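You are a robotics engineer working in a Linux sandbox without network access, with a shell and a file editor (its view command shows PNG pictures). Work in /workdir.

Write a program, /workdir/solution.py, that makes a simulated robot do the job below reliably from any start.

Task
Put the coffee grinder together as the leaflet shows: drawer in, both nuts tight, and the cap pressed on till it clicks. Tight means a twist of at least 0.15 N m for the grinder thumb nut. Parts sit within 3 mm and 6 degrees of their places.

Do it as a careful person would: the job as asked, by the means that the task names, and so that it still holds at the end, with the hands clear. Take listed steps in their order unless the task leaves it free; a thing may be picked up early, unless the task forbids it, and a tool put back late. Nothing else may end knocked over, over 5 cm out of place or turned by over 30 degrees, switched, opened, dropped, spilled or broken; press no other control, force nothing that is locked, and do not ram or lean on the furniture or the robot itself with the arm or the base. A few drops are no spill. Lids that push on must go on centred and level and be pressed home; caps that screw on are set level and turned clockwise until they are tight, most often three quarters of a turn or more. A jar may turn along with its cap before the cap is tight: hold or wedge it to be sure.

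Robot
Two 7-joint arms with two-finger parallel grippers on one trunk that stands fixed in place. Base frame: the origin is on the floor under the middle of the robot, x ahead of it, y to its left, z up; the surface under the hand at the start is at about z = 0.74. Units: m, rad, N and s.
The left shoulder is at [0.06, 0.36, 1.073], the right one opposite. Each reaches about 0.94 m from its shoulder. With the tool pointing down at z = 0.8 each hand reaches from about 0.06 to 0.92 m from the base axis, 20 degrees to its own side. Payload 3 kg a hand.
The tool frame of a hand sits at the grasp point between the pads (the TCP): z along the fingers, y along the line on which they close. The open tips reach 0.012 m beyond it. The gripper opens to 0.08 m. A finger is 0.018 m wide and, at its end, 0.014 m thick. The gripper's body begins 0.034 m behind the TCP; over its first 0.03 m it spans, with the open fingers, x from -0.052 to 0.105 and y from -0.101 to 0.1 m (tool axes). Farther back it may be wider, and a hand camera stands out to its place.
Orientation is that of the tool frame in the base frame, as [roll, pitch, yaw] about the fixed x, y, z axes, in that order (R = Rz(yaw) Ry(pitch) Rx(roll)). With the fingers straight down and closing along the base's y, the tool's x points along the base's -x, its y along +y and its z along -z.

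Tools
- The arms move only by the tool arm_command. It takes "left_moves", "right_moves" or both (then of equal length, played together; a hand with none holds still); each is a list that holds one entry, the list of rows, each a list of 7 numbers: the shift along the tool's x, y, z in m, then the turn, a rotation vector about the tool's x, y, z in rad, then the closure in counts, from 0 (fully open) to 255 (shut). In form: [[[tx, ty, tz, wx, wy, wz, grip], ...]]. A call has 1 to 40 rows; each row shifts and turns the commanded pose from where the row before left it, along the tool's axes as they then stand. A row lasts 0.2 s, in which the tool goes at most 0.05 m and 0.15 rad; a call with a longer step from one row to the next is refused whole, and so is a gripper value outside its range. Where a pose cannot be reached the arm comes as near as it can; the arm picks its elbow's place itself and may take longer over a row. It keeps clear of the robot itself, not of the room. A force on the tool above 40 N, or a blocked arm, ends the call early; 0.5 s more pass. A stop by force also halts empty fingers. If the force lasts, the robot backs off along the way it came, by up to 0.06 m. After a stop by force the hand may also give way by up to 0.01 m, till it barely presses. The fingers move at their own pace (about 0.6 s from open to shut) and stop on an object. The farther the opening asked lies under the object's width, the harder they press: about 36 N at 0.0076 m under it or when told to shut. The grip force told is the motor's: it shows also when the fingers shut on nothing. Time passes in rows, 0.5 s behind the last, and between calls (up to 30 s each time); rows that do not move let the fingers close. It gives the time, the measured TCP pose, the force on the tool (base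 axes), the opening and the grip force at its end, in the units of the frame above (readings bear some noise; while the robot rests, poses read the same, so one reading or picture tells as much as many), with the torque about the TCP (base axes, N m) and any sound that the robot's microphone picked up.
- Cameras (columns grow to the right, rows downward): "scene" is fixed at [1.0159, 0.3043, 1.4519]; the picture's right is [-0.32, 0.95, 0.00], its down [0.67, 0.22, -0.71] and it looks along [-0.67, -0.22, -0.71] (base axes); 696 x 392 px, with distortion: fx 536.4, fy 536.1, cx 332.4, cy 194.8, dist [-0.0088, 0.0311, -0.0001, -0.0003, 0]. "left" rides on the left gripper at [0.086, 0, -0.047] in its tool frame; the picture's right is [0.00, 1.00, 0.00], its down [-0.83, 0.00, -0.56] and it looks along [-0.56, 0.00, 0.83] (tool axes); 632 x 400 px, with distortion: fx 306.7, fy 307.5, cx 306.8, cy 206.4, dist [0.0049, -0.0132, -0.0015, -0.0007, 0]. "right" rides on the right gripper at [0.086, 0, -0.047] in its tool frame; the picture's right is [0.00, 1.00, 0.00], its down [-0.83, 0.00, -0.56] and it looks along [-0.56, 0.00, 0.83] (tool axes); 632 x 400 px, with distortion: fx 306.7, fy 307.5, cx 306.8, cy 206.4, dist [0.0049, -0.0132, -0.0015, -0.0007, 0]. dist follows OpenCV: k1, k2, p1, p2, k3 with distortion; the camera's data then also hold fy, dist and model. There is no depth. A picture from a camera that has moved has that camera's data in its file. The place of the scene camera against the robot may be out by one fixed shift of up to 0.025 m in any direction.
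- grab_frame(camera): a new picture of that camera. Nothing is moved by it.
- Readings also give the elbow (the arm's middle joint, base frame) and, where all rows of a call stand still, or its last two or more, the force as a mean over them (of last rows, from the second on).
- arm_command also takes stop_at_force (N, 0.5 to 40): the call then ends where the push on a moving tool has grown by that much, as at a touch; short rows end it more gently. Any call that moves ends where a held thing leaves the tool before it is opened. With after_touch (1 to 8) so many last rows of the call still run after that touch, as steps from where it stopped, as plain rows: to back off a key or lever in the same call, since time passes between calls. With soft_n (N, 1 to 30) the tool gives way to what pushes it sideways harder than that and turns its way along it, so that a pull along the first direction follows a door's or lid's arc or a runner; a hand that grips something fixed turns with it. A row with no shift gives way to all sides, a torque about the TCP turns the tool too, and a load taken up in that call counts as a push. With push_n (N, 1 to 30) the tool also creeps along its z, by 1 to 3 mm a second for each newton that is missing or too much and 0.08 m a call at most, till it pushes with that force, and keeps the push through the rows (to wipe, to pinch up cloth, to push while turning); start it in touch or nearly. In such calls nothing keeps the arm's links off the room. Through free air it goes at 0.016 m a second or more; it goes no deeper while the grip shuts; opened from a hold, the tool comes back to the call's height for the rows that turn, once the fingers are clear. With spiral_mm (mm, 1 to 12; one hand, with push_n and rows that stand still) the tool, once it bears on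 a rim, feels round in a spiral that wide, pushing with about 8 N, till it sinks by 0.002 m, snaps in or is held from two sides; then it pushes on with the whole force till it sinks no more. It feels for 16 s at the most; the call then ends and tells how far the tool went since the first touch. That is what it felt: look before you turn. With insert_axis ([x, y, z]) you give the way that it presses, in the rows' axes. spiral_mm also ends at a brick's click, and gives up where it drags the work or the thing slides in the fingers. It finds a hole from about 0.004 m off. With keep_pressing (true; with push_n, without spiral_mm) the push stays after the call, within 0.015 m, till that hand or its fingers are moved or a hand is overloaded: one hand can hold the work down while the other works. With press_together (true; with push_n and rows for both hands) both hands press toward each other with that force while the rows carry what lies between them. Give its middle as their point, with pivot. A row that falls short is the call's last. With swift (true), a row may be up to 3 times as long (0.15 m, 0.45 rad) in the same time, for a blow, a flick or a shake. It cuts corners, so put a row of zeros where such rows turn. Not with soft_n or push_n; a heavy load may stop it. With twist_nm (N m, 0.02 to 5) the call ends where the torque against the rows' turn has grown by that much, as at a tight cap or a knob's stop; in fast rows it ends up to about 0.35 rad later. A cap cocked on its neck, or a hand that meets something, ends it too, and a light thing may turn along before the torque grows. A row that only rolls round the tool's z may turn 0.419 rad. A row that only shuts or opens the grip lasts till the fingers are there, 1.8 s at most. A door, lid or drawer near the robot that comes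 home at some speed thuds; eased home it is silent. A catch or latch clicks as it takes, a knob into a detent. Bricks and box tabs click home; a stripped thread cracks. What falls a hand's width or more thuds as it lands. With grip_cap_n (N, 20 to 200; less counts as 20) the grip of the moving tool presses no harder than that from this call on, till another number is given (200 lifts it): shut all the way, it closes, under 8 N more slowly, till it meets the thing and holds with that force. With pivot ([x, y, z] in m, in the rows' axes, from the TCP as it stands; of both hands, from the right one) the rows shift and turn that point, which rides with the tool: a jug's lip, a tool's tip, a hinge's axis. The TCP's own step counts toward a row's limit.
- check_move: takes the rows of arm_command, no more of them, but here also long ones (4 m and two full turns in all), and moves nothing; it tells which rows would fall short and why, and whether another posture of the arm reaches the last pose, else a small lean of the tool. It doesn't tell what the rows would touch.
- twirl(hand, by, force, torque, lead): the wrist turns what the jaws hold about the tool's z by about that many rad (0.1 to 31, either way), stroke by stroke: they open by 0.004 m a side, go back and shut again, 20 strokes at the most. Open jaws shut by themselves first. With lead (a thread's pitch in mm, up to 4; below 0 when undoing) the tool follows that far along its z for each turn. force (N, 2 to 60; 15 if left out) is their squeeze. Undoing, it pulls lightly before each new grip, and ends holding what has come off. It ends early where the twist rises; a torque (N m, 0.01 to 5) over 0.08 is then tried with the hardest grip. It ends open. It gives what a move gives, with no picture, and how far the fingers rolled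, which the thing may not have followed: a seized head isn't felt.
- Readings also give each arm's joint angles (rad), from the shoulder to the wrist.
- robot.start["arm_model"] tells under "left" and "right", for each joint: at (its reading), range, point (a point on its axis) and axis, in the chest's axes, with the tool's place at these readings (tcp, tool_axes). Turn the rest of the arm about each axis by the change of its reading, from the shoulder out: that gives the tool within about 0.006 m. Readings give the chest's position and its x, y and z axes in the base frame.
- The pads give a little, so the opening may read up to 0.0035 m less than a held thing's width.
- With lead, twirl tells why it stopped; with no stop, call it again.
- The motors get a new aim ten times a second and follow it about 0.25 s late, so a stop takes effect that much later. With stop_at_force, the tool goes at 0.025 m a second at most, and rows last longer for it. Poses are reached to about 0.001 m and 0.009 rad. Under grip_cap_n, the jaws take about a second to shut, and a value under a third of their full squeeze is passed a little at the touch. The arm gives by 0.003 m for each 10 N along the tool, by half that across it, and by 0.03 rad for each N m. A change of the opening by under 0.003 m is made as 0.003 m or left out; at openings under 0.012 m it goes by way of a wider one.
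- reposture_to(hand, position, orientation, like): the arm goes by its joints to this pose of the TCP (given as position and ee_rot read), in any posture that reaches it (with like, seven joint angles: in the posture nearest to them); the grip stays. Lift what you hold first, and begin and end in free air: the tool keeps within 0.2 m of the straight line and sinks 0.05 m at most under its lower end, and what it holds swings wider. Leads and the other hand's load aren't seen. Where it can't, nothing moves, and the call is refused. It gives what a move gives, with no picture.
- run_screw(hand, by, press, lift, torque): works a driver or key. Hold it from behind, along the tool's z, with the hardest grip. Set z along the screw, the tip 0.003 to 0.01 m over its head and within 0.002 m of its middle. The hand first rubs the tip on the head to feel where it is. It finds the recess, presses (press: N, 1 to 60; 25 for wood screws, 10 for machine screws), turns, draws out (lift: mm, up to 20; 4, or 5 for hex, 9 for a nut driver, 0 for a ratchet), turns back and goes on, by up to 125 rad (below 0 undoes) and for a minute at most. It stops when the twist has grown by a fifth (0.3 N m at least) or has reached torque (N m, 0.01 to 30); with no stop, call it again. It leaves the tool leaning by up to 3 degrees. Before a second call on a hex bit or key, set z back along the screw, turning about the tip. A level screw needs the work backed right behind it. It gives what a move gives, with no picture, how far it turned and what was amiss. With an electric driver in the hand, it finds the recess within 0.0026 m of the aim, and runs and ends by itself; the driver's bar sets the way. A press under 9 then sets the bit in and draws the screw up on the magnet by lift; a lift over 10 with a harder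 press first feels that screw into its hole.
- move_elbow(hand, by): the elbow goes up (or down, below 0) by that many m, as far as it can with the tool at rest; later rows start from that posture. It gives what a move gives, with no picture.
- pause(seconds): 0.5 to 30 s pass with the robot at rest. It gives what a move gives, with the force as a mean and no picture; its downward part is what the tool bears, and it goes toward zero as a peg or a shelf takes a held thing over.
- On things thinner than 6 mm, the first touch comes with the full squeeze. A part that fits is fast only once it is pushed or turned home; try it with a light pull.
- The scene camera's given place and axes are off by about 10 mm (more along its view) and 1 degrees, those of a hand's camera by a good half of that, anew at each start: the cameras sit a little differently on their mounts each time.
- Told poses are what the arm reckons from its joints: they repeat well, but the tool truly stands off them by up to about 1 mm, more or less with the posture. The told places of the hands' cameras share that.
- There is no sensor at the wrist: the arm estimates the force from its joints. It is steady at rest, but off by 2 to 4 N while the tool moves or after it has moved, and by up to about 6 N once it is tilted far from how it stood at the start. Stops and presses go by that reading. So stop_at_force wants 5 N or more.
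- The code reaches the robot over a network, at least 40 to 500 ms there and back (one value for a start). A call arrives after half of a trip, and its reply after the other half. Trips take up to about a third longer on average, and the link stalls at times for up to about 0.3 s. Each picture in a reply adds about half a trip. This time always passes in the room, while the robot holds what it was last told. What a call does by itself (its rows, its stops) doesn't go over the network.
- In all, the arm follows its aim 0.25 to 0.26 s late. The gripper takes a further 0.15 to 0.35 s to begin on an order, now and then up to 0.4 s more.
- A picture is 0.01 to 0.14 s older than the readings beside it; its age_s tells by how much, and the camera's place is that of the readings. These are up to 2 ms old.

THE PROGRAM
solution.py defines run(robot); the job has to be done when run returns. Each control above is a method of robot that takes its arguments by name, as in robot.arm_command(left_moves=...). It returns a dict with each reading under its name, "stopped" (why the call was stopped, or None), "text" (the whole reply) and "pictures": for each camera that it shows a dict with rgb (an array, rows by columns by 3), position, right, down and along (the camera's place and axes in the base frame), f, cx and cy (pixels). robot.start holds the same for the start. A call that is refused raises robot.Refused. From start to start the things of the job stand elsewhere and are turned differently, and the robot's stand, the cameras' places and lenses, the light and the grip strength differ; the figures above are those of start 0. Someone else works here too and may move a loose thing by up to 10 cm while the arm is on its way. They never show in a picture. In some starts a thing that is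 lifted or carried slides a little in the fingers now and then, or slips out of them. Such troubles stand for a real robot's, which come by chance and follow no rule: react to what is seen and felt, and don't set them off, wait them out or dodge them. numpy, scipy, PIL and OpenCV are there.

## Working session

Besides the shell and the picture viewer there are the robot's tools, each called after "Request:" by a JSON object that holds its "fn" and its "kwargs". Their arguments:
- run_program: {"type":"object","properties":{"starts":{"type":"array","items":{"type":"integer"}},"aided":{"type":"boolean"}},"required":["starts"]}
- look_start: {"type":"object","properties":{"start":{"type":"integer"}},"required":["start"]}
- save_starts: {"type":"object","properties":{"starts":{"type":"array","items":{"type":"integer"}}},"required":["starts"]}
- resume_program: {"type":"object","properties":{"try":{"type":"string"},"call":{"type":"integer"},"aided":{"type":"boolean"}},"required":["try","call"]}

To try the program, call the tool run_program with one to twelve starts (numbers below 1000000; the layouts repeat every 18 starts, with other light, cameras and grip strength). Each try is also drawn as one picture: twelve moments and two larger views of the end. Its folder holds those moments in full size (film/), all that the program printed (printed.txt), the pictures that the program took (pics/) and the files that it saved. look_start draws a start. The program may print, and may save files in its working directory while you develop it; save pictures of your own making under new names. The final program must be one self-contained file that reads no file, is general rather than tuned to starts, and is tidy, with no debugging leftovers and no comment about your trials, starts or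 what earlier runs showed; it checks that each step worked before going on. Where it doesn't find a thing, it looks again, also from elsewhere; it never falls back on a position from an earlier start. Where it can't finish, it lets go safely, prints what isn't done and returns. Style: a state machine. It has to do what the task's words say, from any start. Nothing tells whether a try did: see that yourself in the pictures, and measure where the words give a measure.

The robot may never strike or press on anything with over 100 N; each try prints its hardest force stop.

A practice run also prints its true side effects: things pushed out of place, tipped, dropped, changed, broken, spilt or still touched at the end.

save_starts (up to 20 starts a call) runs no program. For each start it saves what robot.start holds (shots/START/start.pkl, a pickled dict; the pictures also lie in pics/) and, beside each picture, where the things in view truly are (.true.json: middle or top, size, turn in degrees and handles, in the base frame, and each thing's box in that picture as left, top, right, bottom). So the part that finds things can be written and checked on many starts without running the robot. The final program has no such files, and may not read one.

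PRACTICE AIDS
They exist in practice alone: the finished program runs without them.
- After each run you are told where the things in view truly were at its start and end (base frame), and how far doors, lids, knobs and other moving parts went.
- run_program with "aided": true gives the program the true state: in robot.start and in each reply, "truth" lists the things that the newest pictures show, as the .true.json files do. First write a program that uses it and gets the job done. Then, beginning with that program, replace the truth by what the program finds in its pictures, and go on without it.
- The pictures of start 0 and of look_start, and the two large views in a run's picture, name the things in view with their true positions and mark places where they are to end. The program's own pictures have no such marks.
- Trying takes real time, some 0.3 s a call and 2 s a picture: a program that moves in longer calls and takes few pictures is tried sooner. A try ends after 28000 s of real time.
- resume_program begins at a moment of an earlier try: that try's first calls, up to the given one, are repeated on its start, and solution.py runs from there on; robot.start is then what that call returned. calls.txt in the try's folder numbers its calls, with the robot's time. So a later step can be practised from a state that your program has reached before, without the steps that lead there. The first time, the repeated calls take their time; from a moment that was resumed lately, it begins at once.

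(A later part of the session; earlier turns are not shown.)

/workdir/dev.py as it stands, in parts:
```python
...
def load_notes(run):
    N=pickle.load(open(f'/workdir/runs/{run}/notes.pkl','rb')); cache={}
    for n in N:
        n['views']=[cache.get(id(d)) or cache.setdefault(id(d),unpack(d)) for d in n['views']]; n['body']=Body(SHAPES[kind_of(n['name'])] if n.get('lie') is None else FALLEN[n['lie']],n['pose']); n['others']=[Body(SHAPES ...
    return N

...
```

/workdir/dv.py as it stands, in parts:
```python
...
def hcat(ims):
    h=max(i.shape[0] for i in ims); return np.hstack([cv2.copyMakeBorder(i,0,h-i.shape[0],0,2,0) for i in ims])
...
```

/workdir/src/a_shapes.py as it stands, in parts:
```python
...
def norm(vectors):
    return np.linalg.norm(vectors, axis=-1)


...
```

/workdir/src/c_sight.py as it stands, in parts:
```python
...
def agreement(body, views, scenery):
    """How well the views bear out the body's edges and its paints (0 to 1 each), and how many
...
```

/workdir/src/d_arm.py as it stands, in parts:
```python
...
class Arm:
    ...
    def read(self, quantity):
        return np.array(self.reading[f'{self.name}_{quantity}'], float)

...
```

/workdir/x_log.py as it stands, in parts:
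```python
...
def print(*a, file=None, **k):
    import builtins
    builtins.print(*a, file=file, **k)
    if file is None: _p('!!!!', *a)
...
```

```bash
cd /workdir; cat > t_a.py <<'E'
from dev import *
ims=[]
for run in ('026_start68','026_start64'):
    N=load_notes(run)
    for n in N:
        if n['name']=='case' and n['score']<.3:
            print(run,n['call'],n['score'],agreement(n['body'],n['views'],n['others']),agreement(n['body'],n['views'],[]),[v.eye.white for v in n['views']][:1], {k:np.round(p[:3,3]*1e3) for k,p in n['things'].items() if norm(p[:2,3]-n['pose'][:2,3])<.1})
            ims+= [v.rgb[...,::-1] for v in n['views'][:1]]
cv2.imwrite('v/a.png',hcat([cv2.resize(i,None,fx=.7,fy=.7) for i in ims[:3]]))
E
OMP_NUM_THREADS=1 python3 - < t_a.py
```

```text
026_start68 111 0.0 (0.0, 0.0, 0) (np.float64(0.05621218897636097), np.float64(0.3579437299540913), 416) [array([104.04, 106.55, 103.3 ])] {'case': array([499., -60., 740.]), 'drawer': array([498., -75., 901.])}
026_start68 116 0.0 (np.float64(0.06016730471064329), np.float64(0.15921623238572863), 390) (np.float64(0.04334637940671916), np.float64(0.2117242568690004), 610) [array([104.04, 106.55, 103.3 ])] {'case': array([499., -60., 740.]), 'drawer': array([498., -75., 901.])}
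026_start64 134 0.29482252640363155 (np.float64(0.3478903408352028), np.float64(0.8474582125385605), 133) (np.float64(0.314434748072673), np.float64(0.5577819453417527), 171) [array([114.1 , 111.58,  99.22])] {'case': array([651.,  -5., 741.]), 'hopper': array([648.,  -4., 829.]), 'drawer': array([648.,  51., 751.]), 'spindle': array([651.,  -5., 801.]), 'ring': array([648.,  -5., 801.])}
026_start64 217 0.272651371867643 (np.float64(0.3512279838446311), np.float64(0.7762803205004668), 236) (np.float64(0.31287112086501734), np.float64(0.7704347410348036), 325) [array([114.1 , 111.58,  99.22])] {'case': array([648.,  -6., 740.]), 'hopper': array([648.,  -5., 812.]), 'drawer': array([645.,  50., 750.]), 'bridge': array([648.,  -5., 852.]), 'spindle': array([648.,  -5., 800.]), 'ring': array([648.,  -6., 800.]), 'nut 1': array([698.,  -3., 865.])}
026_start64 217 0.19728680698143397 (np.float64(0.2760122877251541), np.float64(0.7147754493375565), 240) (np.float64(0.2616769351492514), np.float64(0.741272570382733), 336) [array([114.1 , 111.58,  99.22])] {'case': array([648.,  -6., 740.]), 'hopper': array([648.,  -5., 812.]), 'drawer': array([645.,  50., 750.]), 'bridge': array([648.,  -5., 852.]), 'spindle': array([648.,  -5., 800.]), 'ring': array([648.,  -6., 800.]), 'nut 1': array([698.,  -3., 865.])}
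026_start64 219 0.2929301492874569 (np.float64(0.3636940603490494), np.float64(0.8054301161979991), 231) (np.float64(0.31391887878842284), np.float64(0.7951929878059406), 317) [array([114.1 , 111.58,  99.22])] {'case': array([648.,  -6., 740.]), 'hopper': array([648.,  -5., 812.]), 'drawer': array([645.,  50., 750.]), 'bridge': array([648.,  -5., 852.]), 'spindle': array([648.,  -5., 800.]), 'ring': array([648.,  -6., 800.]), 'nut 1': array([698.,  -3., 865.])}
026_start64 219 0.21710202090970826 (np.float64(0.2888706345462882), np.float64(0.7515544847633869), 237) (np.float64(0.2571119150321515), np.float64(0.750365433932601), 320) [array([114.1 , 111.58,  99.22])] {'case': array([648.,  -6., 740.]), 'hopper': array([648.,  -5., 812.]), 'drawer': array([645.,  50., 750.]), 'bridge': array([648.,  -5., 852.]), 'spindle': array([648.,  -5., 800.]), 'ring': array([648.,  -6., 800.]), 'nut 1': array([698.,  -3., 865.])}
026_start64 221 0.24698091507533657 (np.float64(0.3194170494321491), np.float64(0.7732239575639825), 232) (np.float64(0.28477042461576607), np.float64(0.7687079199944118), 326) [array([114.1 , 111.58,  99.22])] {'case': array([648.,  -6., 740.]), 'hopper': array([648.,  -5., 812.]), 'drawer': array([645.,  50., 750.]), 'bridge': array([648.,  -5., 852.]), 'spindle': array([648.,  -5., 800.]), 'ring': array([648.,  -6., 800.]), 'nut 1': array([698.,  -3., 865.])}
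026_start64 223 0.258630210793071 (np.float64(0.3177337767760501), np.float64(0.8139840007484085), 231) (np.float64(0.27589827265301453), np.float64(0.7650253856037476), 335) [array([114.1 , 111.58,  99.22])] {'case': array([648.,  -6., 740.]), 'hopper': array([648.,  -5., 812.]), 'drawer': array([645.,  50., 750.]), 'bridge': array([648.,  -5., 852.]), 'spindle': array([648.,  -5., 800.]), 'ring': array([648.,  -6., 800.]), 'nut 1': array([698.,  -3., 865.])}
026_start64 225 0.29219853740462687 (np.float64(0.3234343696695758), np.float64(0.9034245114492322), 219) (np.float64(0.28628710833087556), np.float64(0.8450639800618476), 328) [array([114.1 , 111.58,  99.22])] {'case': array([648.,  -6., 740.]), 'hopper': array([648.,  -5., 812.]), 'drawer': array([645.,  50., 750.]), 'bridge': array([648.,  -5., 852.]), 'spindle': array([648.,  -5., 800.]), 'ring': array([648.,  -6., 800.]), 'nut 1': array([698.,  -3., 865.])}
026_start64 225 0.2545217178234705 (np.float64(0.2956667760531171), np.float64(0.8608397643492591), 221) (np.float64(0.2607439461531618), np.float64(0.8189053619027312), 339) [array([114.1 , 111.58,  99.22])] {'case': array([648.,  -6., 740.]), 'hopper': array([648.,  -5., 812.]), 'drawer': array([645.,  50., 750.]), 'bridge': array([648.,  -5., 852.]), 'spindle': array([648.,  -5., 800.]), 'ring': array([648.,  -6., 800.]), 'nut 1': array([698.,  -3., 865.])}
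026_start64 227 0.29485651615431085 (np.float64(0.33774089711097427), np.float64(0.8730257978127756), 221) (np.float64(0.28081450632188654), np.float64(0.833128056044449), 321) [array([114.1 , 111.58,  99.22])] {'case': array([648.,  -6., 740.]), 'hopper': array([648.,  -5., 812.]), 'drawer': array([645.,  50., 750.]), 'bridge': array([648.,  -5., 852.]), 'spindle': array([648.,  -5., 800.]), 'ring': array([648.,  -6., 800.]), 'nut 1': array([698.,  -3., 865.])}
026_start64 227 0.22873362371961745 (np.float64(0.2809454723866899), np.float64(0.8141566467559631), 220) (np.float64(0.23874543666887155), np.float64(0.7753009488983049), 314) [array([114.1 , 111.58,  99.22])] {'case': array([648.,  -6., 740.]), 'hopper': array([648.,  -5., 812.]), 'drawer': array([645.,  50., 750.]), 'bridge': array([648.,  -5., 852.]), 'spindle': array([648.,  -5., 800.]), 'ring': array([648.,  -6., 800.]), 'nut 1': array([698.,  -3., 865.])}
026_start64 274 0.23059512572623156 (np.float64(0.2790769340505554), np.float64(0.8262779814130349), 235) (np.float64(0.24068129339236646), np.float64(0.8121302294848785), 343) [array([114.1 , 111.58,  99.22])] {'case': array([648.,  -6., 740.]), 'hopper': array([648.,  -6., 812.]), 'drawer': array([646.,  50., 750.]), 'bridge': array([648.,  -6., 852.]), 'spindle': array([648.,  -6., 800.]), 'ring': array([648.,  -7., 800.]), 'spacer': array([ 626., -104.,  740.]), 'nut 1': array([698.,  -4., 860.]), 'nut 2': array([598.,  -8., 865.])}
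026_start64 274 0.19722940765670371 (np.float64(0.25485679856094384), np.float64(0.7738832503993034), 206) (np.float64(0.23293121903919808), np.float64(0.7913421800902156), 318) [array([114.1 , 111.58,  99.22])] {'case': array([648.,  -6., 740.]), 'hopper': array([648.,  -6., 812.]), 'drawer': array([646.,  50., 750.]), 'bridge': array([648.,  -6., 852.]), 'spindle': array([648.,  -6., 800.]), 'ring': array([648.,  -7., 800.]), 'spacer': array([ 626., -104.,  740.]), 'nut 1': array([698.,  -4., 860.]), 'nut 2': array([598.,  -8., 865.])}
026_start64 276 0.19443324588833844 (np.float64(0.2504052191904423), np.float64(0.7764744142192375), 237) (np.float64(0.24973304924950346), np.float64(0.7806639099669088), 326) [array([114.1 , 111.58,  99.22])] {'case': array([648.,  -6., 740.]), 'hopper': array([648.,  -6., 812.]), 'drawer': array([646.,  50., 750.]), 'bridge': array([648.,  -6., 852.]), 'spindle': array([648.,  -6., 800.]), 'ring': array([648.,  -7., 800.]), 'spacer': array([ 626., -104.,  740.]), 'nut 1': array([698.,  -4., 860.]), 'nut 2': array([598.,  -8., 865.])}
026_start64 278 0.22363066016472677 (np.float64(0.26523983678628116), np.float64(0.8431262169148397), 238) (np.float64(0.24826309731652535), np.float64(0.8310854783030632), 320) [array([114.1 , 111.58,  99.22])] {'case': array([648.,  -6., 740.]), 'hopper': array([648.,  -6., 812.]), 'drawer': array([646.,  50., 750.]), 'bridge': array([648.,  -6., 852.]), 'spindle': array([648.,  -6., 800.]), 'ring': array([648.,  -7., 800.]), 'spacer': array([ 626., -104.,  740.]), 'nut 1': array([698.,  -4., 860.]), 'nut 2': array([598.,  -8., 865.])}
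026_start64 280 0.21002064906833595 (np.float64(0.24744587469951113), np.float64(0.8487538914252544), 233) (np.float64(0.2219594641597403), np.float64(0.8212026972669025), 326) [array([114.1 , 111.58,  99.22])] {'case': array([648.,  -6., 740.]), 'hopper': array([648.,  -6., 812.]), 'drawer': array([646.,  50., 750.]), 'bridge': array([648.,  -6., 852.]), 'spindle': array([648.,  -6., 800.]), 'ring': array([648.,  -7., 800.]), 'spacer': array([ 626., -104.,  740.]), 'nut 1': array([698.,  -4., 860.]), 'nut 2': array([598.,  -8., 865.])}
026_start64 282 0.2770956089070579 (np.float64(0.32473644683904945), np.float64(0.8532938375235596), 229) (np.float64(0.2810759931467273), np.float64(0.81104750991485), 337) [array([114.1 , 111.58,  99.22])] {'case': array([648.,  -6., 740.]), 'hopper': array([648.,  -6., 812.]), 'drawer': array([646.,  50., 750.]), 'bridge': array([648.,  -6., 852.]), 'spindle': array([648.,  -6., 800.]), 'ring': array([648.,  -7., 800.]), 'spacer': array([ 626., -104.,  740.]), 'nut 1': array([698.,  -4., 860.]), 'nut 2': array([598.,  -8., 865.])}
026_start64 284 0.23843515871133514 (np.float64(0.27712103461104626), np.float64(0.8604007957966499), 218) (np.float64(0.23193537464900063), np.float64(0.8303241456080196), 329) [array([114.1 , 111.58,  99.22])] {'case': array([648.,  -6., 740.]), 'hopper': array([648.,  -6., 812.]), 'drawer': array([646.,  50., 750.]), 'bridge': array([648.,  -6., 852.]), 'spindle': array([648.,  -6., 800.]), 'ring': array([648.,  -7., 800.]), 'spacer': array([ 626., -104.,  740.]), 'nut 1': array([698.,  -4., 860.]), 'nut 2': array([598.,  -8., 865.])}
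026_start64 286 0.23884977845398905 (np.float64(0.2764382305443772), np.float64(0.8640258548306906), 219) (np.float64(0.2540647464768923), np.float64(0.8295836500436804), 316) [array([114.1 , 111.58,  99.22])] {'case': array([648.,  -6., 740.]), 'hopper': array([648.,  -6., 812.]), 'drawer': array([646.,  50., 750.]), 'bridge': array([648.,  -6., 852.]), 'spindle': array([648.,  -6., 800.]), 'ring': array([648.,  -7., 800.]), 'spacer': array([ 626., -104.,  740.]), 'nut 1': array([698.,  -4., 860.]), 'nut 2': array([598.,  -8., 865.])}
026_start64 288 0.2830634589051904 (np.float64(0.3182763827762757), np.float64(0.8893636921347151), 224) (np.float64(0.27029458275338547), np.float64(0.8567035405028808), 331) [array([114.1 , 111.58,  99.22])] {'case': array([648.,  -6., 740.]), 'hopper': array([648.,  -6., 812.]), 'drawer': array([646.,  50., 750.]), 'bridge': array([648.,  -6., 852.]), 'spindle': array([648.,  -6., 800.]), 'ring': array([648.,  -7., 800.]), 'spacer': array([ 626., -104.,  740.]), 'nut 1': array([698.,  -4., 860.]), 'nut 2': array([598.,  -8., 865.])}
026_start64 288 0.24608142455746357 (np.float64(0.28816558825573485), np.float64(0.8539583995680867), 222) (np.float64(0.2411880691564449), np.float64(0.8027459373707225), 325) [array([114.1 , 111.58,  99.22])] {'case': array([648.,  -6., 740.]), 'hopper': array([648.,  -6., 812.]), 'drawer': array([646.,  50., 750.]), 'bridge': array([648.,  -6., 852.]), 'spindle': array([648.,  -6., 800.]), 'ring': array([648.,  -7., 800.]), 'spacer': array([ 626., -104.,  740.]), 'nut 1': array([698.,  -4., 860.]), 'nut 2': array([598.,  -8., 865.])}
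026_start64 292 0.23277458057770833 (np.float64(0.2795892998029308), np.float64(0.832558973972824), 234) (np.float64(0.24810529220479355), np.float64(0.8127569211407706), 346) [array([114.1 , 111.58,  99.22])] {'case': array([648.,  -6., 740.]), 'hopper': array([648.,  -6., 812.]), 'drawer': array([646.,  50., 750.]), 'bridge': array([648.,  -6., 852.]), 'spindle': array([648.,  -6., 800.]), 'ring': array([648.,  -7., 800.]), 'spacer': array([ 626., -104.,  740.]), 'nut 1': array([698.,  -4., 860.]), 'nut 2': array([598.,  -8., 865.])}
026_start64 292 0.2041194236801384 (np.float64(0.2651307278913354), np.float64(0.7698821834178246), 207) (np.float64(0.2476798448730712), np.float64(0.7762127144590522), 325) [array([114.1 , 111.58,  99.22])] {'case': array([648.,  -6., 740.]), 'hopper': array([648.,  -6., 812.]), 'drawer': array([646.,  50., 750.]), 'bridge': array([648.,  -6., 852.]), 'spindle': array([648.,  -6., 800.]), 'ring': array([648.,  -7., 800.]), 'spacer': array([ 626., -104.,  740.]), 'nut 1': array([698.,  -4., 860.]), 'nut 2': array([598.,  -8., 865.])}
026_start64 294 0.19625092664611268 (np.float64(0.251873371275434), np.float64(0.7791650449284856), 238) (np.float64(0.23074579947624785), np.float64(0.782554074758465), 328) [array([114.1 , 111.58,  99.22])] {'case': array([648.,  -6., 740.]), 'hopper': array([648.,  -6., 812.]), 'drawer': array([646.,  50., 750.]), 'bridge': array([648.,  -6., 852.]), 'spindle': array([648.,  -6., 800.]), 'ring': array([648.,  -7., 800.]), 'spacer': array([ 626., -104.,  740.]), 'nut 1': array([698.,  -4., 860.]), 'nut 2': array([598.,  -8., 865.])}
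026_start64 296 0.21717029804441348 (np.float64(0.2606916869271089), np.float64(0.8330541744706101), 238) (np.float64(0.2515602855516176), np.float64(0.8178059280689943), 321) [array([114.1 , 111.58,  99.22])] {'case': array([648.,  -6., 740.]), 'hopper': array([648.,  -6., 812.]), 'drawer': array([646.,  50., 750.]), 'bridge': array([648.,  -6., 852.]), 'spindle': array([648.,  -6., 800.]), 'ring': array([648.,  -7., 800.]), 'spacer': array([ 626., -104.,  740.]), 'nut 1': array([698.,  -4., 860.]), 'nut 2': array([598.,  -8., 865.])}
026_start64 298 0.23741881407745147 (np.float64(0.27815180371397114), np.float64(0.8535584199252355), 235) (np.float64(0.2410341989632115), np.float64(0.8244994080126482), 330) [array([114.1 , 111.58,  99.22])] {'case': array([648.,  -6., 740.]), 'hopper': array([648.,  -6., 812.]), 'drawer': array([646.,  50., 750.]), 'bridge': array([648.,  -6., 852.]), 'spindle': array([648.,  -6., 800.]), 'ring': array([648.,  -7., 800.]), 'spacer': array([ 626., -104.,  740.]), 'nut 1': array([698.,  -4., 860.]), 'nut 2': array([598.,  -8., 865.])}
```

View /workdir/v/a.png

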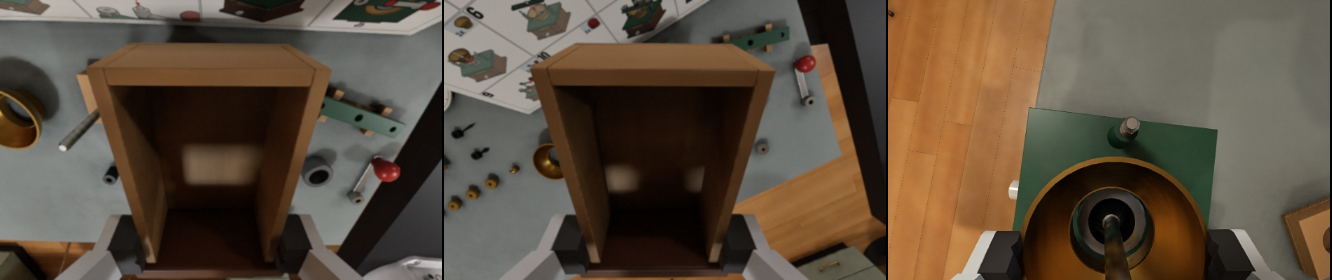

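```bash
cd /workdir; ./lg 026_start64 118 145 | grep -v "feel short\| miss \|stroke \|elbow\|shift" | cut -c1-150; echo ...; ./lg 026_start64 205 230 | grep -v "feel short\| miss \|stroke \|elbow\|shift" | cut -c1-150 | head -24; echo ...;  ./lg 026_start64 335 400 | grep -v " miss \|stroke \|elbow\|shift" | cut -c1-170
```

```text
119 == check spindle t 260.0 real 1573
120 fit case 0.82 [650.3 -6.1 740.6 0 0 -177.1] | [-0.4 0.1 -1.1] tilt 0 dyaw 0.1
120 fit spindle 0.84 [650.5 -6.2 800.3 -0.2 0.3 -177.1] | [-0.6 0.4 -0.3] tilt 0
120 CHECK spindle False [-0.2 0.1 -0.3 -0.2 -0.1 -0.]
120 CHECK spindle False [-0.2 0.1 -0.3 -0.2 -0.1 -0.]
120 == choose spindle t 260.0 real 1576
120 == pick hopper t 260.0 real 1576
120 plan right tilt 36 tip 0 drop 4 cost 6.1 
123 fit hopper 0.82 [787.6 -188.4 740.3 0 0 -20.6] | [1.4 -1.6 -0.3] tilt 0
124 fit hopper 0.87 [787.6 -188.5 740.4 0 0 -12.6] | [1.4 -1.5 -0.4] tilt 0
127 fit hopper 0.80 [787.7 -188.3 740.5 0 0 -28.2] | [1.3 -1.7 -0.5] tilt 0
130 == insert hopper t 284.0 real 1631
132 held hopper 0.95 [0 0.2 0.4 0 -0.5 -0.] | [2.3 -1.1 -0.6] tilt 1
132 fit case 0.47 [650.6 -4.7 740.6 0 0 -177.4] | [-0.7 -1.3 -1.1] tilt 0 dyaw 0.4
132 fit ring 0.96 [648.4 -5.1 800.6 0.5 0.2 -177.4] | [1.7 -0.9 -0.6] tilt 0
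134 held hopper 0.91 [0 0 0.1 0 -0.1 -0.] | [2.6 -0.6 -0.1] tilt 1
134 fit case 0.29 [651.4 -4.3 740.5 0 0 -177.8] | [-1.5 -1.7 -1.] tilt 0 dyaw 0.8
134 !!!! hopper: the case is not where it was
134 == recover hopper t 293.5 real 1666
140 fit case 0.70 [649.4 -6.1 740.3 0 0 -177.1] | [0.5 0.1 -0.8] tilt 0 dyaw 0.1
140 == insert hopper t 308.9 real 1709
142 held hopper 0.94 [-0.2 0 0.1 0 0.2 0.] | [2.1 -1.3 -1.] tilt 1
142 fit case 0.75 [647.7 -4.9 740.3 0 0 -177.1] | [2.2 -1.1 -0.8] tilt 0 dyaw 0.1
142 fit ring 0.96 [647.7 -5.1 800.2 0 0.2 -177.1] | [2.3 -0.9 -0.2] tilt 0
144 held hopper 0.88 [-0.1 0 0.1 0 0.2 0.] | [2.5 -0.4 -0.4] tilt 1
144 fit case 0.75 [647.9 -4.8 740.2 0 0 -177.1] | [2. -1.2 -0.7] tilt 0 dyaw 0.1
144 fit ring 0.70 [647.8 -5.1 800.2 0.4 0.2 -177.1] | [2.3 -0.9 -0.2] tilt 0
...
213 == tighten nut 1 t 462.5 real 2173
217 fit case 0.70 [649. -5.3 740.3 0 0 -177.8] | [0.9 -0.7 -0.8] tilt 0 dyaw -0.2
217 twist 0.22 0.7 0 22.6 31.0
219 fit case 0.73 [649.2 -5.4 740.3 0 0 -177.8] | [0.7 -0.6 -0.8] tilt 0 dyaw -0.2
219 twist 0.32 0.7 0 22.6 30.6
221 fit case 0.79 [648.9 -5.7 740.2 0 0 -177.7] | [1. -0.3 -0.7] tilt 0 dyaw -0.3
221 twist 0.22 0.6 1 23.0 30.8
223 fit case 0.83 [649. -5.7 740.3 0 0 -177.7] | [0.9 -0.4 -0.8] tilt 0 dyaw -0.3
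223 twist 0.06 0.6 1 22.6 30.9
225 fit case 0.84 [649.2 -5.6 740.3 0 0 -177.6] | [0.7 -0.5 -0.8] tilt 0 dyaw -0.4
225 twist 0.35 0.5 1 22.6 31.0
227 fit case 0.77 [648.5 -5.8 740.3 0 0 -177.6] | [1.4 -0.2 -0.8] tilt 0 dyaw -0.4
227 twist 0.22 0.5 2 23.0 31.0
229 == check nut 1 t 483.4 real 2252
230 fit case 0.85 [648.9 -6. 740.2 0 0 -177.6] | [1. 0 -0.7] tilt 0 dyaw -0.4
230 fit nut 1 0.79 [698.7 -3.5 860.1 0.9 -0.2 -177.6] | [1.4 -0.5 -0.1] tilt 0
230 CHECK nut 1 True [0.1 -0.4 -0.2 0.1 0.6 -0.]
230 CHECK nut 1 True [0.1 -0.4 -0.2 0.1 0.6 -0.]
230 == choose nut 1 t 483.4 real 2254
230 == pick nut 2 t 483.4 real 2254
230 plan right tilt -0 tip 0 drop 0 cost 0.4 
...
335 feel short 0.6 [-0.5 0.2 0.5] gap 18.3 z 159.1
337 feel short -0.1 [0.2 -0.4 -0.2] gap 25.4 z 189.2
337 == check crank t 696.8 real 3844
338 fit case 0.67 [647.8 -7. 740.3 0 0 -177.6] | [1.2 0 -0.8] tilt 0 dyaw -0.4
338 fit crank 0.83 [647.7 -7. 881.5 6. -0.8 -177.3] | [1.5 0.5 -1.] tilt 4 dyaw 0.3
338 CHECK crank False [-1.2 -0.1 1.1 0.5 -0.2 0.3]
338 CHECK crank False [-1.2 -0.1 1.1 0.5 -0.2 0.3]
338 == choose crank t 696.8 real 3847
338 == pick cap t 696.8 real 3847
338 plan right tilt -0 tip 0 drop 0 cost 1.8 
340 fit cap 0.98 [405.8 -169. 740 0 0 -11.3] | [1.2 0 -0.] tilt 0
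342 feel short -0.3 [0.3 -0.3 0.] gap 32.4 z 14.1
343 fit cap 0.76 [405.6 -168.2 740.1 0 0 -11.9] | [1.3 -0.7 -0.1] tilt 0
346 == insert cap t 712.1 real 3875
348 held cap 0.54 [0 0.3 0 0 0 0.] | [0.7 -0.8 -0.2] tilt 0
348 fit case 0.67 [647.7 -6.9 740.3 0 0 -177.6] | [1.2 -0.2 -0.8] tilt 0 dyaw -0.4
348 fit crank 0.80 [647.5 -5.9 880.4 5.1 0.1 -176.7] | [1.5 0 -0.2] tilt 4 dyaw -0.2
349 feel short 0.6 [-0.9 -0.6 0.] gap 17.2 z 185.1
350 held cap 0.49 [0 0.1 0 0 0 0.] | [1. -1.1 0.1] tilt 0
350 fit case 0.67 [647.8 -7.2 740.3 0 0 -177.6] | [1.2 0.1 -0.8] tilt 0 dyaw -0.4
350 fit crank 0.84 [647.4 -6.1 880.5 4.2 -0.4 -176.1] | [1.4 0.5 -0.7] tilt 4 dyaw -0.8
351 feel short 0.1 [-0.6 -0.9 -0.6] gap 17.2 z 181.2
352 feel short 0.0 [-0.1 0 0.] gap 17.2 z 173.7
352 entered 159.46095542789263
353 feel short 18.5 STOP [-2.4 -3.2 29.3] gap 16.8 z 168.2
353 pressed False 
356 feel short 41.8 STOP [-0.2 -1. 1.9] gap 24.6 z 156.9
356 == check cap t 735.2 real 3994
357 fit case 0.71 [647.3 -6.9 740.3 0 0 -177.6] | [1.7 -0.1 -0.8] tilt 0 dyaw -0.4
357 fit cap 0.49 [646. -7. 899.3 -0.3 0.1 -177.6] | [2. 1. -1.3] tilt 2
357 CHECK cap False [-0.6 0.1 2. -0.1 -0.2 -0.]
357 CHECK cap False [-0.6 0.1 2. -0.1 -0.2 -0.]
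357 !!!! cap: it is not home yet
357 == amend cap t 735.2 real 3999
357 == press_cap cap t 735.2 real 3999
359 feel short 0.7 [0.5 -0.6 -0.5] gap 16.4 z 183.8
360 feel short 11.4 STOP [0.8 -0.9 20.5] gap 16.4 z 171.2
360 pressed False 
362 feel short 11.3 [-1.1 -0.8 -0.1] gap 16.4 z 189.8
363 == check cap t 752.4 real 4098
364 fit case 0.70 [647.6 -7. 740.3 0 0 -177.6] | [1.3 0 -0.8] tilt 0 dyaw -0.4
364 fit cap 0.91 [646.3 -7.2 898.1 -0.4 0.1 -177.6] | [1.7 0.2 -0.1] tilt 1
364 CHECK cap False [-0.5 0.2 0.7 -0.1 -0.3 0.]
364 CHECK cap False [-0.5 0.2 0.7 -0.1 -0.3 0.]
364 !!!! cap: it is not home yet
364 == amend cap t 752.4 real 4101
364 == press_cap cap t 752.4 real 4101
366 feel short 4.6 STOP [0.3 0.1 1.5] gap 0.0 z 186.0
367 text: heard: snap
367 feel short 22.7 STOP [-0.9 -0.2 4.5] gap 0.0 z 184.7
367 pressed True snap
369 feel short 0.9 [0.2 -0.9 -0.3] gap 0.0 z 213.9
370 == check cap t 769.5 real 4185
371 fit case 0.64 [647.9 -7. 740.3 0 0 -177.7] | [1.1 0 -0.8] tilt 0 dyaw -0.3
371 fit cap 0.88 [646.9 -7.3 898.3 -2.3 0.2 -177.7] | [1.9 1.3 -1.3] tilt 1
371 CHECK cap True [-0.8 0.3 1. -0.2 -1.5 0.]
371 CHECK cap True [-0.8 0.3 1. -0.2 -1.5 0.]
371 == finish cap t 769.5 real 4188
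372 END real 4200
```

```bash
cd /workdir; ./lg 026_start56 | grep -n "==\|!!!" | grep -i "bridge\|drawer" | cut -c1-100 | head -40
```

```text
6:29 !!!! drawer: the drawer has to be set right on the table first
7:29 == pick drawer t 61.4 real 1088
14:38 == set_down drawer t 112.4 real 1181
20:46 == choose drawer t 128.5 real 1244
21:46 == pick drawer t 128.5 real 1244
29:56 == slide_in drawer t 150.6 real 1293
36:65 == push_drawer drawer t 167.4 real 1349
40:71 == check drawer t 181.2 real 1382
45:72 == choose drawer t 181.2 real 1384
125:130 == pick bridge t 279.7 real 1644
132:138 == insert bridge t 290.5 real 1669
143:145 !!!! bridge: the bridge met something above its seat
144:145 == recover bridge t 301.2 real 1702
147:150 == insert bridge t 312.6 real 1738
158:157 !!!! bridge: the bridge met something above its seat
159:157 == recover bridge t 327.4 real 1791
162:162 == insert bridge t 338.8 real 1829
173:169 !!!! bridge: the bridge met something above its seat
174:169 == recover bridge t 353.6 real 1876
177:174 == set_down bridge t 365.3 real 1913
182:181 == survey bridge t 379.2 real 1950
186:207 == choose bridge t 439.4 real 3046
187:207 == pick bridge t 439.4 real 3046
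194:215 == insert bridge t 455.2 real 3080
213:229 == check bridge t 484.3 real 3170
218:230 == choose bridge t 484.3 real 3172
```

```bash
cd /workdir; ./lg 026_start56 130 158 | grep -v " miss \|elbow\|shift" | cut -c1-150; echo ...; ./lg 026_start56 207 230 | grep -v " miss \|elbow\|shift\|fit case" | cut -c1-150; python3 - <<'E'
import pickle,numpy as np
C=pickle.load(open('/workdir/runs/026_start64/calls.pkl','rb'))
for i in range(352,357):
    n,k,r=C[i]; print(i+1,n,{a:(b if 'moves' not in a else (len(b[0]),np.round(b[0][0],4).tolist())) for a,b in k.items()},r.get('t'),r.get('right_position'),r.get('right_wrist_force'),r.get('right_finger_gap'),r.get('stopped'))
E
```

```text
130 fit case 0.73 [514.4 -10 740.2 0 0 176.] | [0.8 0 -0.7] tilt 0 dyaw -0.0
130 fit hopper 0.91 [514.5 -9.8 812.2 1. 0.3 176.] | [1.3 -0.3 -0.2] tilt 0
130 CHECK hopper False [-0.2 -0.2 0 0.2 -0.6 0.]
130 CHECK hopper False [-0.2 -0.2 0 0.2 -0.6 0.]
130 == choose hopper t 279.7 real 1644
130 == pick bridge t 279.7 real 1644
130 plan right tilt 18 tip 0 drop 8 cost 4.0 
132 fit bridge 0.93 [368.3 -49.1 752.3 0 0 171.] | [0.7 -0.9 -0.3] tilt 0 dyaw -0.0
134 feel short 0.0 [0.4 1.3 -0.9] gap 33.9 z 25.7
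135 fit bridge 0.90 [368.1 -49.3 752.3 0 0 171.] | [0.9 -0.8 -0.3] tilt 0 dyaw 0.0
138 == insert bridge t 290.5 real 1669
140 held bridge 0.53 [0.1 -0.5 -0.2 0 0.1 -0.] | [0.7 -1.1 -1.6] tilt 10 dyaw -0.2
140 fit case 0.84 [515. -9.3 740.2 0 0 176.2] | [0.1 -0.7 -0.7] tilt 0 dyaw -0.2
140 fit spindle 0.65 [515.2 -9.8 800.2 0.1 -0.2 176.2] | [0.8 -1.1 -0.2] tilt 0
141 feel short 0.3 [2.7 0.4 -0.3] gap 19.2 z 183.3
142 held bridge 0.56 [0 0 -0.2 0 -0.3 -0.1] | [0.9 -0.8 -0.9] tilt 10 dyaw -0.1
142 fit case 0.86 [515.1 -9.7 740.1 0 0 176.2] | [0 -0.3 -0.6] tilt 0 dyaw -0.2
143 feel short -0.3 [1.8 -0.3 -2.3] gap 19.2 z 179.7
144 feel short 0.2 [1.2 0.3 -1.6] gap 19.2 z 172.4
144 entered 158.12294935514183
145 feel short 18.5 STOP [-1.4 0.3 -1.6] gap 19.2 z 168.9
145 !!!! bridge: the bridge met something above its seat
145 == recover bridge t 301.2 real 1702
146 feel short 0.3 [0.4 -0.2 -2.3] gap 19.2 z 218.6
150 fit case 0.72 [515.2 -9.9 740.1 0 0 176.1] | [-0.1 -0.1 -0.6] tilt 0 dyaw -0.1
150 == insert bridge t 312.6 real 1738
152 held bridge 0.64 [0.3 0.3 -2.6 0 -1.2 -0.3] | [1. -0.8 0.2] tilt 12 dyaw -0.4
152 fit case 0.82 [515. -9.6 740.2 0 0 176.2] | [0.1 -0.4 -0.7] tilt 0 dyaw -0.2
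152 fit spindle 0.66 [515.5 -10.3 800.2 0.2 -0.4 176.2] | [-0.6 -0.5 -0.2] tilt 0
153 feel short 0.2 [-0.7 0.6 -1.2] gap 19.2 z 185.6
154 held bridge 0.59 [0 0.1 0 0 -0.1 0.] | [0.4 -1.1 -0.8] tilt 11 dyaw -0.4
154 fit case 0.81 [514.9 -9.5 740.1 0 0 176.1] | [0.3 -0.5 -0.6] tilt 0 dyaw -0.1
155 feel short -0.2 [1.2 -0.5 -1.3] gap 19.2 z 182.1
156 feel short 0.0 [1.3 0.4 -0.2] gap 19.2 z 174.6
156 entered 158.1462113832267
157 feel short 17.6 STOP [1.5 0.7 -2.2] gap 19.2 z 170.2
157 !!!! bridge: the bridge met something above its seat
157 == recover bridge t 327.4 real 1791
158 feel short -0.1 [-0.2 0.9 -0.6] gap 19.2 z 220.3
...
207 == choose bridge t 439.4 real 3046
207 == pick bridge t 439.4 real 3046
207 plan left tilt 18 tip 0 drop 8 cost 4.7 
209 fit bridge 0.88 [371.1 -47.7 752.8 0 0 170.5] | [-1.1 -0.3 -0.8] tilt 0 dyaw 0.5
211 feel short -0.2 [-1.4 -0.4 -0.9] gap 33.9 z 27.3
212 fit bridge 0.92 [371.3 -47.6 752.8 0 0 170.5] | [-1.3 -0.4 -0.9] tilt 0 dyaw 0.5
215 == insert bridge t 455.2 real 3080
217 held bridge 0.59 [-0.2 -0.5 0 0 0.1 0.1] | [-0.6 0.5 -1.4] tilt 6 dyaw 0.9
217 fit spindle 0.00 [516.4 -10.1 800.1 0 0 176.2] | [-0.4 -0.9 -0.1] tilt 0
218 feel short -0.1 [-0.1 0 0.7] gap 19.4 z 183.9
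219 held bridge 0.60 [0 0 -0.1 0 -0.1 0.] | [-0.2 0.1 -1.1] tilt 6 dyaw 0.8
220 feel short 0.4 [0.4 0 0.4] gap 19.4 z 180.8
221 feel short -0.3 [0.9 -0.7 0.9] gap 19.4 z 173.0
221 entered 157.87369875414103
222 feel short 0.1 [0.7 -0.5 1.4] gap 19.4 z 151.1
223 held bridge 0.61 [0.1 -0.1 0 0 0 0.] | [-0.4 1.1 -1.] tilt 6 dyaw 0.8
224 feel short 0.5 [0.8 -0.3 1.4] gap 19.4 z 148.3
225 feel short -0.7 [1.4 -2. 1.3] gap 19.4 z 140.1
225 entered 124.88030577697018
226 feel short -0.1 [0.8 -2. 1.2] gap 19.4 z 135.1
227 feel short 1.1 [-2.1 0.2 1.4] gap 19.4 z 135.0
229 feel short -0.3 [1. 0.3 0.7] gap 26.2 z 165.4
229 == check bridge t 484.3 real 3170
230 fit bridge 0.73 [516.4 -10.8 853.4 0.3 -0.9 176.2] | [-0.4 -0.2 -1.4] tilt 0 dyaw 179.8
230 CHECK bridge False [-0.3 0.7 0.6 -0.5 0.2 -0.1]
230 CHECK bridge False [-0.3 0.7 0.6 -0.5 0.2 -0.1]
230 == choose bridge t 484.3 real 3172
230 == pick nut 1 t 484.3 real 3172
230 plan left tilt -0 tip 0 drop 0 cost 1.0 
353 arm_command {'right_moves': (17, [0.0, -0.0, 0.0014, 0.0, -0.0, 0.0, 255.0]), 'stop_at_force': 34} 729.9 [0.6499, -0.0047, 0.9082] [-2.4, -3.2, 29.3] 0.0168 None
354 arm_command {'right_moves': (1, [0.0, 0.0, 0.0, 0.0, 0.0, 0.0, 255.0])} 731.1 [0.6499, -0.0047, 0.9082] [-2.2, -3.3, 29.4] 0.0168 None
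355 arm_command {'right_moves': (1, [0.0, 0.0, 0.0, 0.0, 0.0, 0.0, 177.0])} 733.7 [0.6503, -0.005, 0.9087] [-0.3, -0.6, 0.2] 0.0246 None
356 arm_command {'right_moves': (7, [-0.0001, -0.0, -0.0043, -0.0, 0.0, 0.0, 177.0]), 'stop_at_force': 8} 735.2 [0.6469, -0.0059, 0.8969] [-0.2, -1.0, 1.9] 0.0246 stopped in row 3 (right hand): the force on the tool changed by as much as was asked; the commanded pose now lies on the row's line, as far along as the tool got
357 grab_frame {'camera': 'right'} None None None None None
```

```bash
cd /workdir; cat > t_a.py <<'E'
from dev import *
import os,re
for d in sorted(glob.glob('runs/0[12]*')):
    if not os.path.exists(d+'/log.txt'): continue
    L=open(d+'/log.txt').read().splitlines()
    for f in sorted(glob.glob(d+'/snaps/*_insert.pkl')):
        s=pickle.load(open(f,'rb'))
        if s['plan'] and s['plan']['name']=='bridge':
            c=int(os.path.basename(f)[:3]); l=[x for x in L if 'held bridge' in x and int(x.split()[0])>=c][:1]
            print(d[5:],c,'lean %.0f'%np.degrees(np.arcsin(s['plan']['grasp'][2,1])),[ (x.split()[3],re.findall(r'tilt \d+',x)) for x in l])
E
OMP_NUM_THREADS=1 python3 - < t_a.py; grep -B1 -A1 "fell short" runs/025_start6/log.txt | cut -c1-330 | head -8
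```

```text
012_start0 122 lean -7 [('0.76', [])]
017_start49 112 lean 0 [('0.80', ['tilt 0'])]
017_start51 182 lean 0 [('0.84', ['tilt 0'])]
019_start52 117 lean 19 [('0.77', ['tilt 0'])]
019_start53 153 lean 0 [('0.71', ['tilt 0'])]
022_start54 133 lean -7 [('0.73', ['tilt 3'])]
022_start55 140 lean 13 [('0.54', ['tilt 8'])]
022_start75 198 lean -7 [('0.88', ['tilt 2'])]
025_start7 175 lean 7 [('0.73', ['tilt 5'])]
025_start8 175 lean -19 [('0.78', ['tilt 0'])]
026_start56 138 lean 13 [('0.53', ['tilt 10'])]
026_start56 150 lean 13 [('0.64', ['tilt 12'])]
026_start56 162 lean 13 [('0.62', ['tilt 12'])]
026_start56 215 lean 13 [('0.59', ['tilt 6'])]
026_start58 116 lean 7 [('0.72', ['tilt 2'])]
026_start59 136 lean -7 [('0.90', ['tilt 0'])]
026_start6 168 lean -13 [('0.68', ['tilt 6'])]
026_start62 135 lean -19 [('0.77', ['tilt 0'])]
026_start63 135 lean 13 [('0.69', ['tilt 6'])]
026_start64 158 lean 0 [('0.81', ['tilt 0'])]
026_start65 154 lean 0 [('0.74', ['tilt 0'])]
026_start70 120 lean -19 [('0.75', ['tilt 0'])]
30   plan left tilt -20 tip 0 drop 0 cost 7.1 [434.  32. 740.   0.   0.   0.]
31 !!!! drawer: the move was stopped: the arm fell short
31 == recover nut 2 t 102.0 real 625
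--
95   plan left tilt -16 tip 0 drop 0 cost 9.7 [ 494. -184.  740.    0.    0.    0.]
96 !!!! drawer: the move was stopped: the arm fell short
96 == recover nut 2 t 305.4 real 1404
--
```

```bash
cd /workdir; ./lg 026_start62 318 520 | grep -v " miss \|elbow\|shift\|fit case\|CHECK" | cut -c1-150 | head -120
```

```text
319 == insert crank t 663.1 real 3947
321 held crank 0.43 [0.2 -0.3 0.1 0.1 0.1 0.] | [1.2 -3.5 -4.1] tilt 6 dyaw 5.2
321 fit spindle 0.73 [504.3 4.4 800.3 -0.2 0.4 -159.1] | [0.6 -0.2 -0.3] tilt 0
322 feel short 0.3 [-1.5 1. -0.2] gap 17.7 z 187.1
323 held crank 0.41 [0.2 0 0.1 0 0 0.1] | [1. -2.8 -4.6] tilt 6 dyaw 5.2
324 feel short -0.1 [-1.4 0.6 -0.4] gap 17.7 z 183.3
325 feel short 0.2 [-1.5 0.2 -0.2] gap 17.7 z 176.0
325 entered 158.09195096173954
326 feel short 13.9 STOP [-2.3 -0.1 -0.3] gap 17.7 z 171.8
326 !!!! crank: the crank sticks above its seat
326 == recover crank t 680.3 real 4033
327 feel short 0.1 [-1.3 -0.4 -1.1] gap 17.7 z 221.7
331 == insert crank t 694.0 real 4099
333 held crank 0.41 [0.1 0.1 0.1 0 -0.1 0.] | [1. -3.3 -5.4] tilt 7 dyaw 5.7
333 fit spindle 0.74 [504.2 4.2 800.1 -0.3 0.3 -159.1] | [0.6 -0.1 -0.1] tilt 0
334 feel short -0.0 [-1. 2.6 0.9] gap 17.7 z 186.4
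335 held crank 0.42 [-0.1 0.1 0 0.2 0.3 0.] | [1.3 -3.1 -4.9] tilt 7 dyaw 5.1
336 feel short 0.2 [-0.7 1.4 0.8] gap 17.7 z 183.3
337 feel short -0.3 [-0.7 0.2 1.4] gap 17.7 z 175.5
337 entered 157.90679875550916
338 feel short 14.9 STOP [-0.8 0.8 0.9] gap 17.7 z 172.5
338 !!!! crank: the crank sticks above its seat
338 == recover crank t 714.3 real 4189
339 feel short 0.5 [-2.2 0.4 -1.1] gap 17.7 z 222.0
343 == insert crank t 728.0 real 4253
345 held crank 0.32 [-0.4 0.5 0.1 0.1 0.2 -0.] | [0.3 -3.3 -8.3] tilt 13 dyaw 7.0
345 fit spindle 0.82 [504.3 4.2 799.9 -0.3 0.2 -159.2] | [0.5 -0.1 0.1] tilt 0
346 feel short -0.7 [-1.7 0.5 -0.9] gap 17.7 z 186.0
347 held crank 0.35 [-0.5 0.3 0 0.4 0.7 -0.] | [0.2 -2.7 -8.2] tilt 13 dyaw 7.0
348 feel short -0.0 [-1. 0.5 -1.8] gap 17.7 z 182.7
349 feel short 1.3 [-0.8 1. -1.1] gap 17.7 z 176.5
349 entered 159.04845743319495
350 feel short 18.8 STOP [-0.7 0.7 -0.6] gap 17.7 z 176.3
350 !!!! crank: the crank sticks above its seat
350 == recover crank t 748.1 real 4344
351 feel short 0.2 [-1.2 -0.7 -1.2] gap 17.7 z 226.1
355 == set_down crank t 761.9 real 4405
357 held crank 0.31 [-0.1 -0.2 0.1 0.1 0.2 -0.] | [2.7 1.4 -8.2] tilt 13 dyaw 6.8
358 feel short -0.6 [-1.2 -0.1 1.] gap 17.8 z 22.2
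359 feel short 1.6 [-1.8 -0.7 4.1] gap 17.7 z 18.8
362 fit crank 0.56 [285.8 132.2 739.8 0 0 -32.] | [1.8 0.5 0.2] tilt 0 dyaw 4.0
362 == survey crank t 777.0 real 4459
387 == choose crank t 846.2 real 4673
387 == pick crank t 846.2 real 4673
387 plan left tilt 36 tip 0 drop 0 cost 1.9 
389 fit crank 0.73 [287.2 131.3 739.8 0 0 -29.6] | [-0.4 0 0.2] tilt 0 dyaw 1.6
391 feel short -0.4 [-0.2 -2. 3.] gap 32.5 z 19.6
392 fit crank 0.81 [287.2 131.3 739.9 0 0 -29.6] | [-0.5 0 0.1] tilt 0 dyaw 1.6
395 == insert crank t 891.9 real 4752
396 text: stopped in row 4 (left hand): the held thing left the tool; the commanded pose is now the measured one
396 !!!! crank: the move was stopped: stopped in row 4 (left hand): the held thing left the tool; the commanded pose is now the measured one
396 == recover crank t 893.6 real 4756
398 feel short -0.5 [3.1 -1.1 2.1] gap 33.0 z 216.7
398 == survey crank t 898.5 real 4764
423 == choose crank t 963.6 real 5001
423 !!!! crank: the crank has to be set right on the table first
423 == pick crank t 963.6 real 5009
423 plan left tilt 44 tip 73 drop 0 cost 2.0 [686. 128. 740 0 0 0.]
428 fit crank~7 0.49 [271.6 97. 740.4 0 0 -87.2] | [-0.6 -2. -1.1] tilt 74 dyaw 90.2
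429 fit crank~7 0.54 [271.7 97.3 740.4 0 0 -86.9] | [-0.7 -2.3 -1.1] tilt 74 dyaw 89.9
431 feel short -0.0 [2.1 -0.7 4.1] gap 32.9 z 18.1
432 fit crank~7 0.54 [271.9 97.4 740.5 0 0 -86.5] | [-0.9 -2.4 -1.2] tilt 74 dyaw 89.5
435 == set_down crank t 1028.8 real 5142
437 text: heard: thud stopped in row 10 (left hand): the held thing left the tool; the commanded pose is now the measured one
437 !!!! crank: the move was stopped: stopped in row 10 (left hand): the held thing left the tool; the commanded pose is now the measured one
437 == recover crank t 1033.6 real 5157
439 feel short -0.3 [1.5 -0.4 2.2] gap 33.0 z 200.1
439 == survey crank t 1038.5 real 5167
464 == choose crank t 1101.4 real 5426
464 !!!! crank: the crank has to be set right on the table first
464 == pick crank t 1101.4 real 5437
464 plan right tilt 20 tip 0 drop 0 cost 1.6 [314. 116. 740 0 0 150.]
467 fit crank~8 0.54 [351.7 -37.9 740.5 0 0 123.5] | [1.3 -1.1 0.8] tilt 74 dyaw -88.5
469 feel short 0.2 [-1.6 0.1 1.4] gap 32.5 z 25.9
470 fit crank~8 0.46 [351.6 -37.9 740.6 0 0 123.1] | [1.4 -1.1 0.7] tilt 74 dyaw -88.1
473 == set_down crank t 1153.2 real 5506
476 held crank~8 0.62 [0 0.6 0.1 0 0.3 0.1] | [1.1 -0.5 -0.1] tilt 75 dyaw -88.1
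477 feel short 0.3 [-1.7 0.6 -0.3] gap 18.1 z 29.4
478 feel short 0.6 [-2.1 0.4 1.2] gap 18.1 z 25.0
481 fit crank~8 0.72 [315.1 115.5 740.2 0 0 150.9] | [-0.1 -0.5 -0.9] tilt 74 dyaw -89.9
481 == choose crank t 1166.5 real 5539
481 !!!! crank: the crank has to be set right on the table first
481 == pick crank t 1166.5 real 5548
481 plan right tilt 44 tip 73 drop 0 cost 1.2 [686. 128. 740 0 0 0.]
484 fit crank~8 0.60 [314.6 115.3 739.9 0 0 150.8] | [0.4 -0.3 -0.6] tilt 74 dyaw -89.8
486 feel short 0.3 [-2.4 -0.9 -0.5] gap 33.1 z 17.9
487 fit crank~8 0.62 [314.6 115.5 739.9 0 0 150.7] | [0.4 -0.5 -0.6] tilt 74 dyaw -89.7
490 == set_down crank t 1198.0 real 5602
492 held crank~8 0.69 [0.1 0 0 0 -0.1 0.] | [-0.6 0.5 0.5] tilt 1 dyaw -88.7
493 feel short -1.5 [-1.4 1.3 -1.] gap 18.1 z 25.3
494 feel short 1.6 [-1.7 1.8 0.8] gap 18.1 z 21.9
497 fit crank 0.81 [656.1 107.3 740.8 0 0 32.5] | [-0.4 0.8 -0.8] tilt 0 dyaw -0.5
497 == choose crank t 1212.3 real 5640
497 == pick crank t 1212.3 real 5641
497 plan right tilt -0 tip 0 drop 0 cost 1.3 
500 fit crank 0.71 [655. 108.8 741.2 0 0 31.8] | [0.5 -0.3 -1.2] tilt 0 dyaw 0.2
502 feel short 0.3 [-2.7 1.6 0.1] gap 33.1 z 19.1
503 fit crank 0.68 [654.9 108.7 741.1 0 0 31.8] | [0.6 -0.2 -1.1] tilt 0 dyaw 0.2
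506 == insert crank t 1234.9 real 5683
509 held crank 0.70 [-0.4 1.1 -0.2 6.5 3.8 -0.] | [1.4 -2.1 -0.3] tilt 5 dyaw 3.1
509 fit spindle 0.82 [503.9 4.3 800 0.1 0.1 -159.3] | [1.2 -0.2 -0.] tilt 0
510 feel short -0.4 [-0.8 -0.5 -1.5] gap 18.1 z 187.0
511 held crank 0.66 [0.1 0 0 -0.2 -0.1 0.] | [1.6 -2.1 -0.2] tilt 3 dyaw 3.2
512 feel short -0.3 [-1. -0.7 -1.5] gap 18.1 z 183.4
513 feel short 0.0 [-1.4 -0.9 -1.5] gap 18.1 z 175.9
513 entered 157.76918673285755
514 feel short 1.1 [-2.6 -0.3 0.6] gap 18.1 z 159.2
516 feel short -0.1 [-1.4 0.1 -0.5] gap 25.0 z 188.3
516 == check crank t 1259.6 real 5763
517 fit crank 0.48 [503.3 4.1 880.6 6.2 1.5 -158.9] | [1.6 -2.2 -0.6] tilt 5 dyaw 3.0
517 == choose crank t 1259.6 real 5766
517 == pick cap t 1259.6 real 5766
517 plan left tilt -0 tip 0 drop 0 cost 2.0 
```

```bash
cd /workdir; for s in 6 59 63 65 66 58; do echo "--- $s: $(grep '==' runs/026_start$s/log.txt | tail -1)"; grep '!!!!' runs/026_start$s/log.txt | cut -c1-150; done; grep -h "squared" runs/026_start6/log.txt; ls runs/026_start6; free -g; nproc
```

```text
--- 6: 222 == tighten nut 1 t 469.6 real 2331
--- 59: 224 == run_down nut 2 t 404.8 real 2128
48 !!!! drawer: the drawer lies otherwise than it did
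--- 63: 177 == survey  t 379.1 real 2050
150 !!!! nut 1: no way was found to make the next move
176 !!!! nut 1: no way was found to make the next move
--- 65: 208 == tighten nut 1 t 438.2 real 2129
--- 66: 186 == survey drawer t 445.9 real 2097
57 !!!! drawer: the case is not where it was
108 !!!! drawer: the case is not where it was
118 !!!! drawer: the case is not where it was
174 !!!! drawer: the case is not where it was
--- 58: 318 == finish cap t 607.4 real 3601
187 !!!! nut 2: the nut has to be set right on the table first
46   squared [-0.1 -0.6 -0.5  2.3 -0.3  1.5  0.2]
log.txt
pics
printed.txt
snaps
solution.py
               total        used        free      shared  buff/cache   available
Mem:               3           0           3           0           0           3
Swap:              0           0           0
2
```

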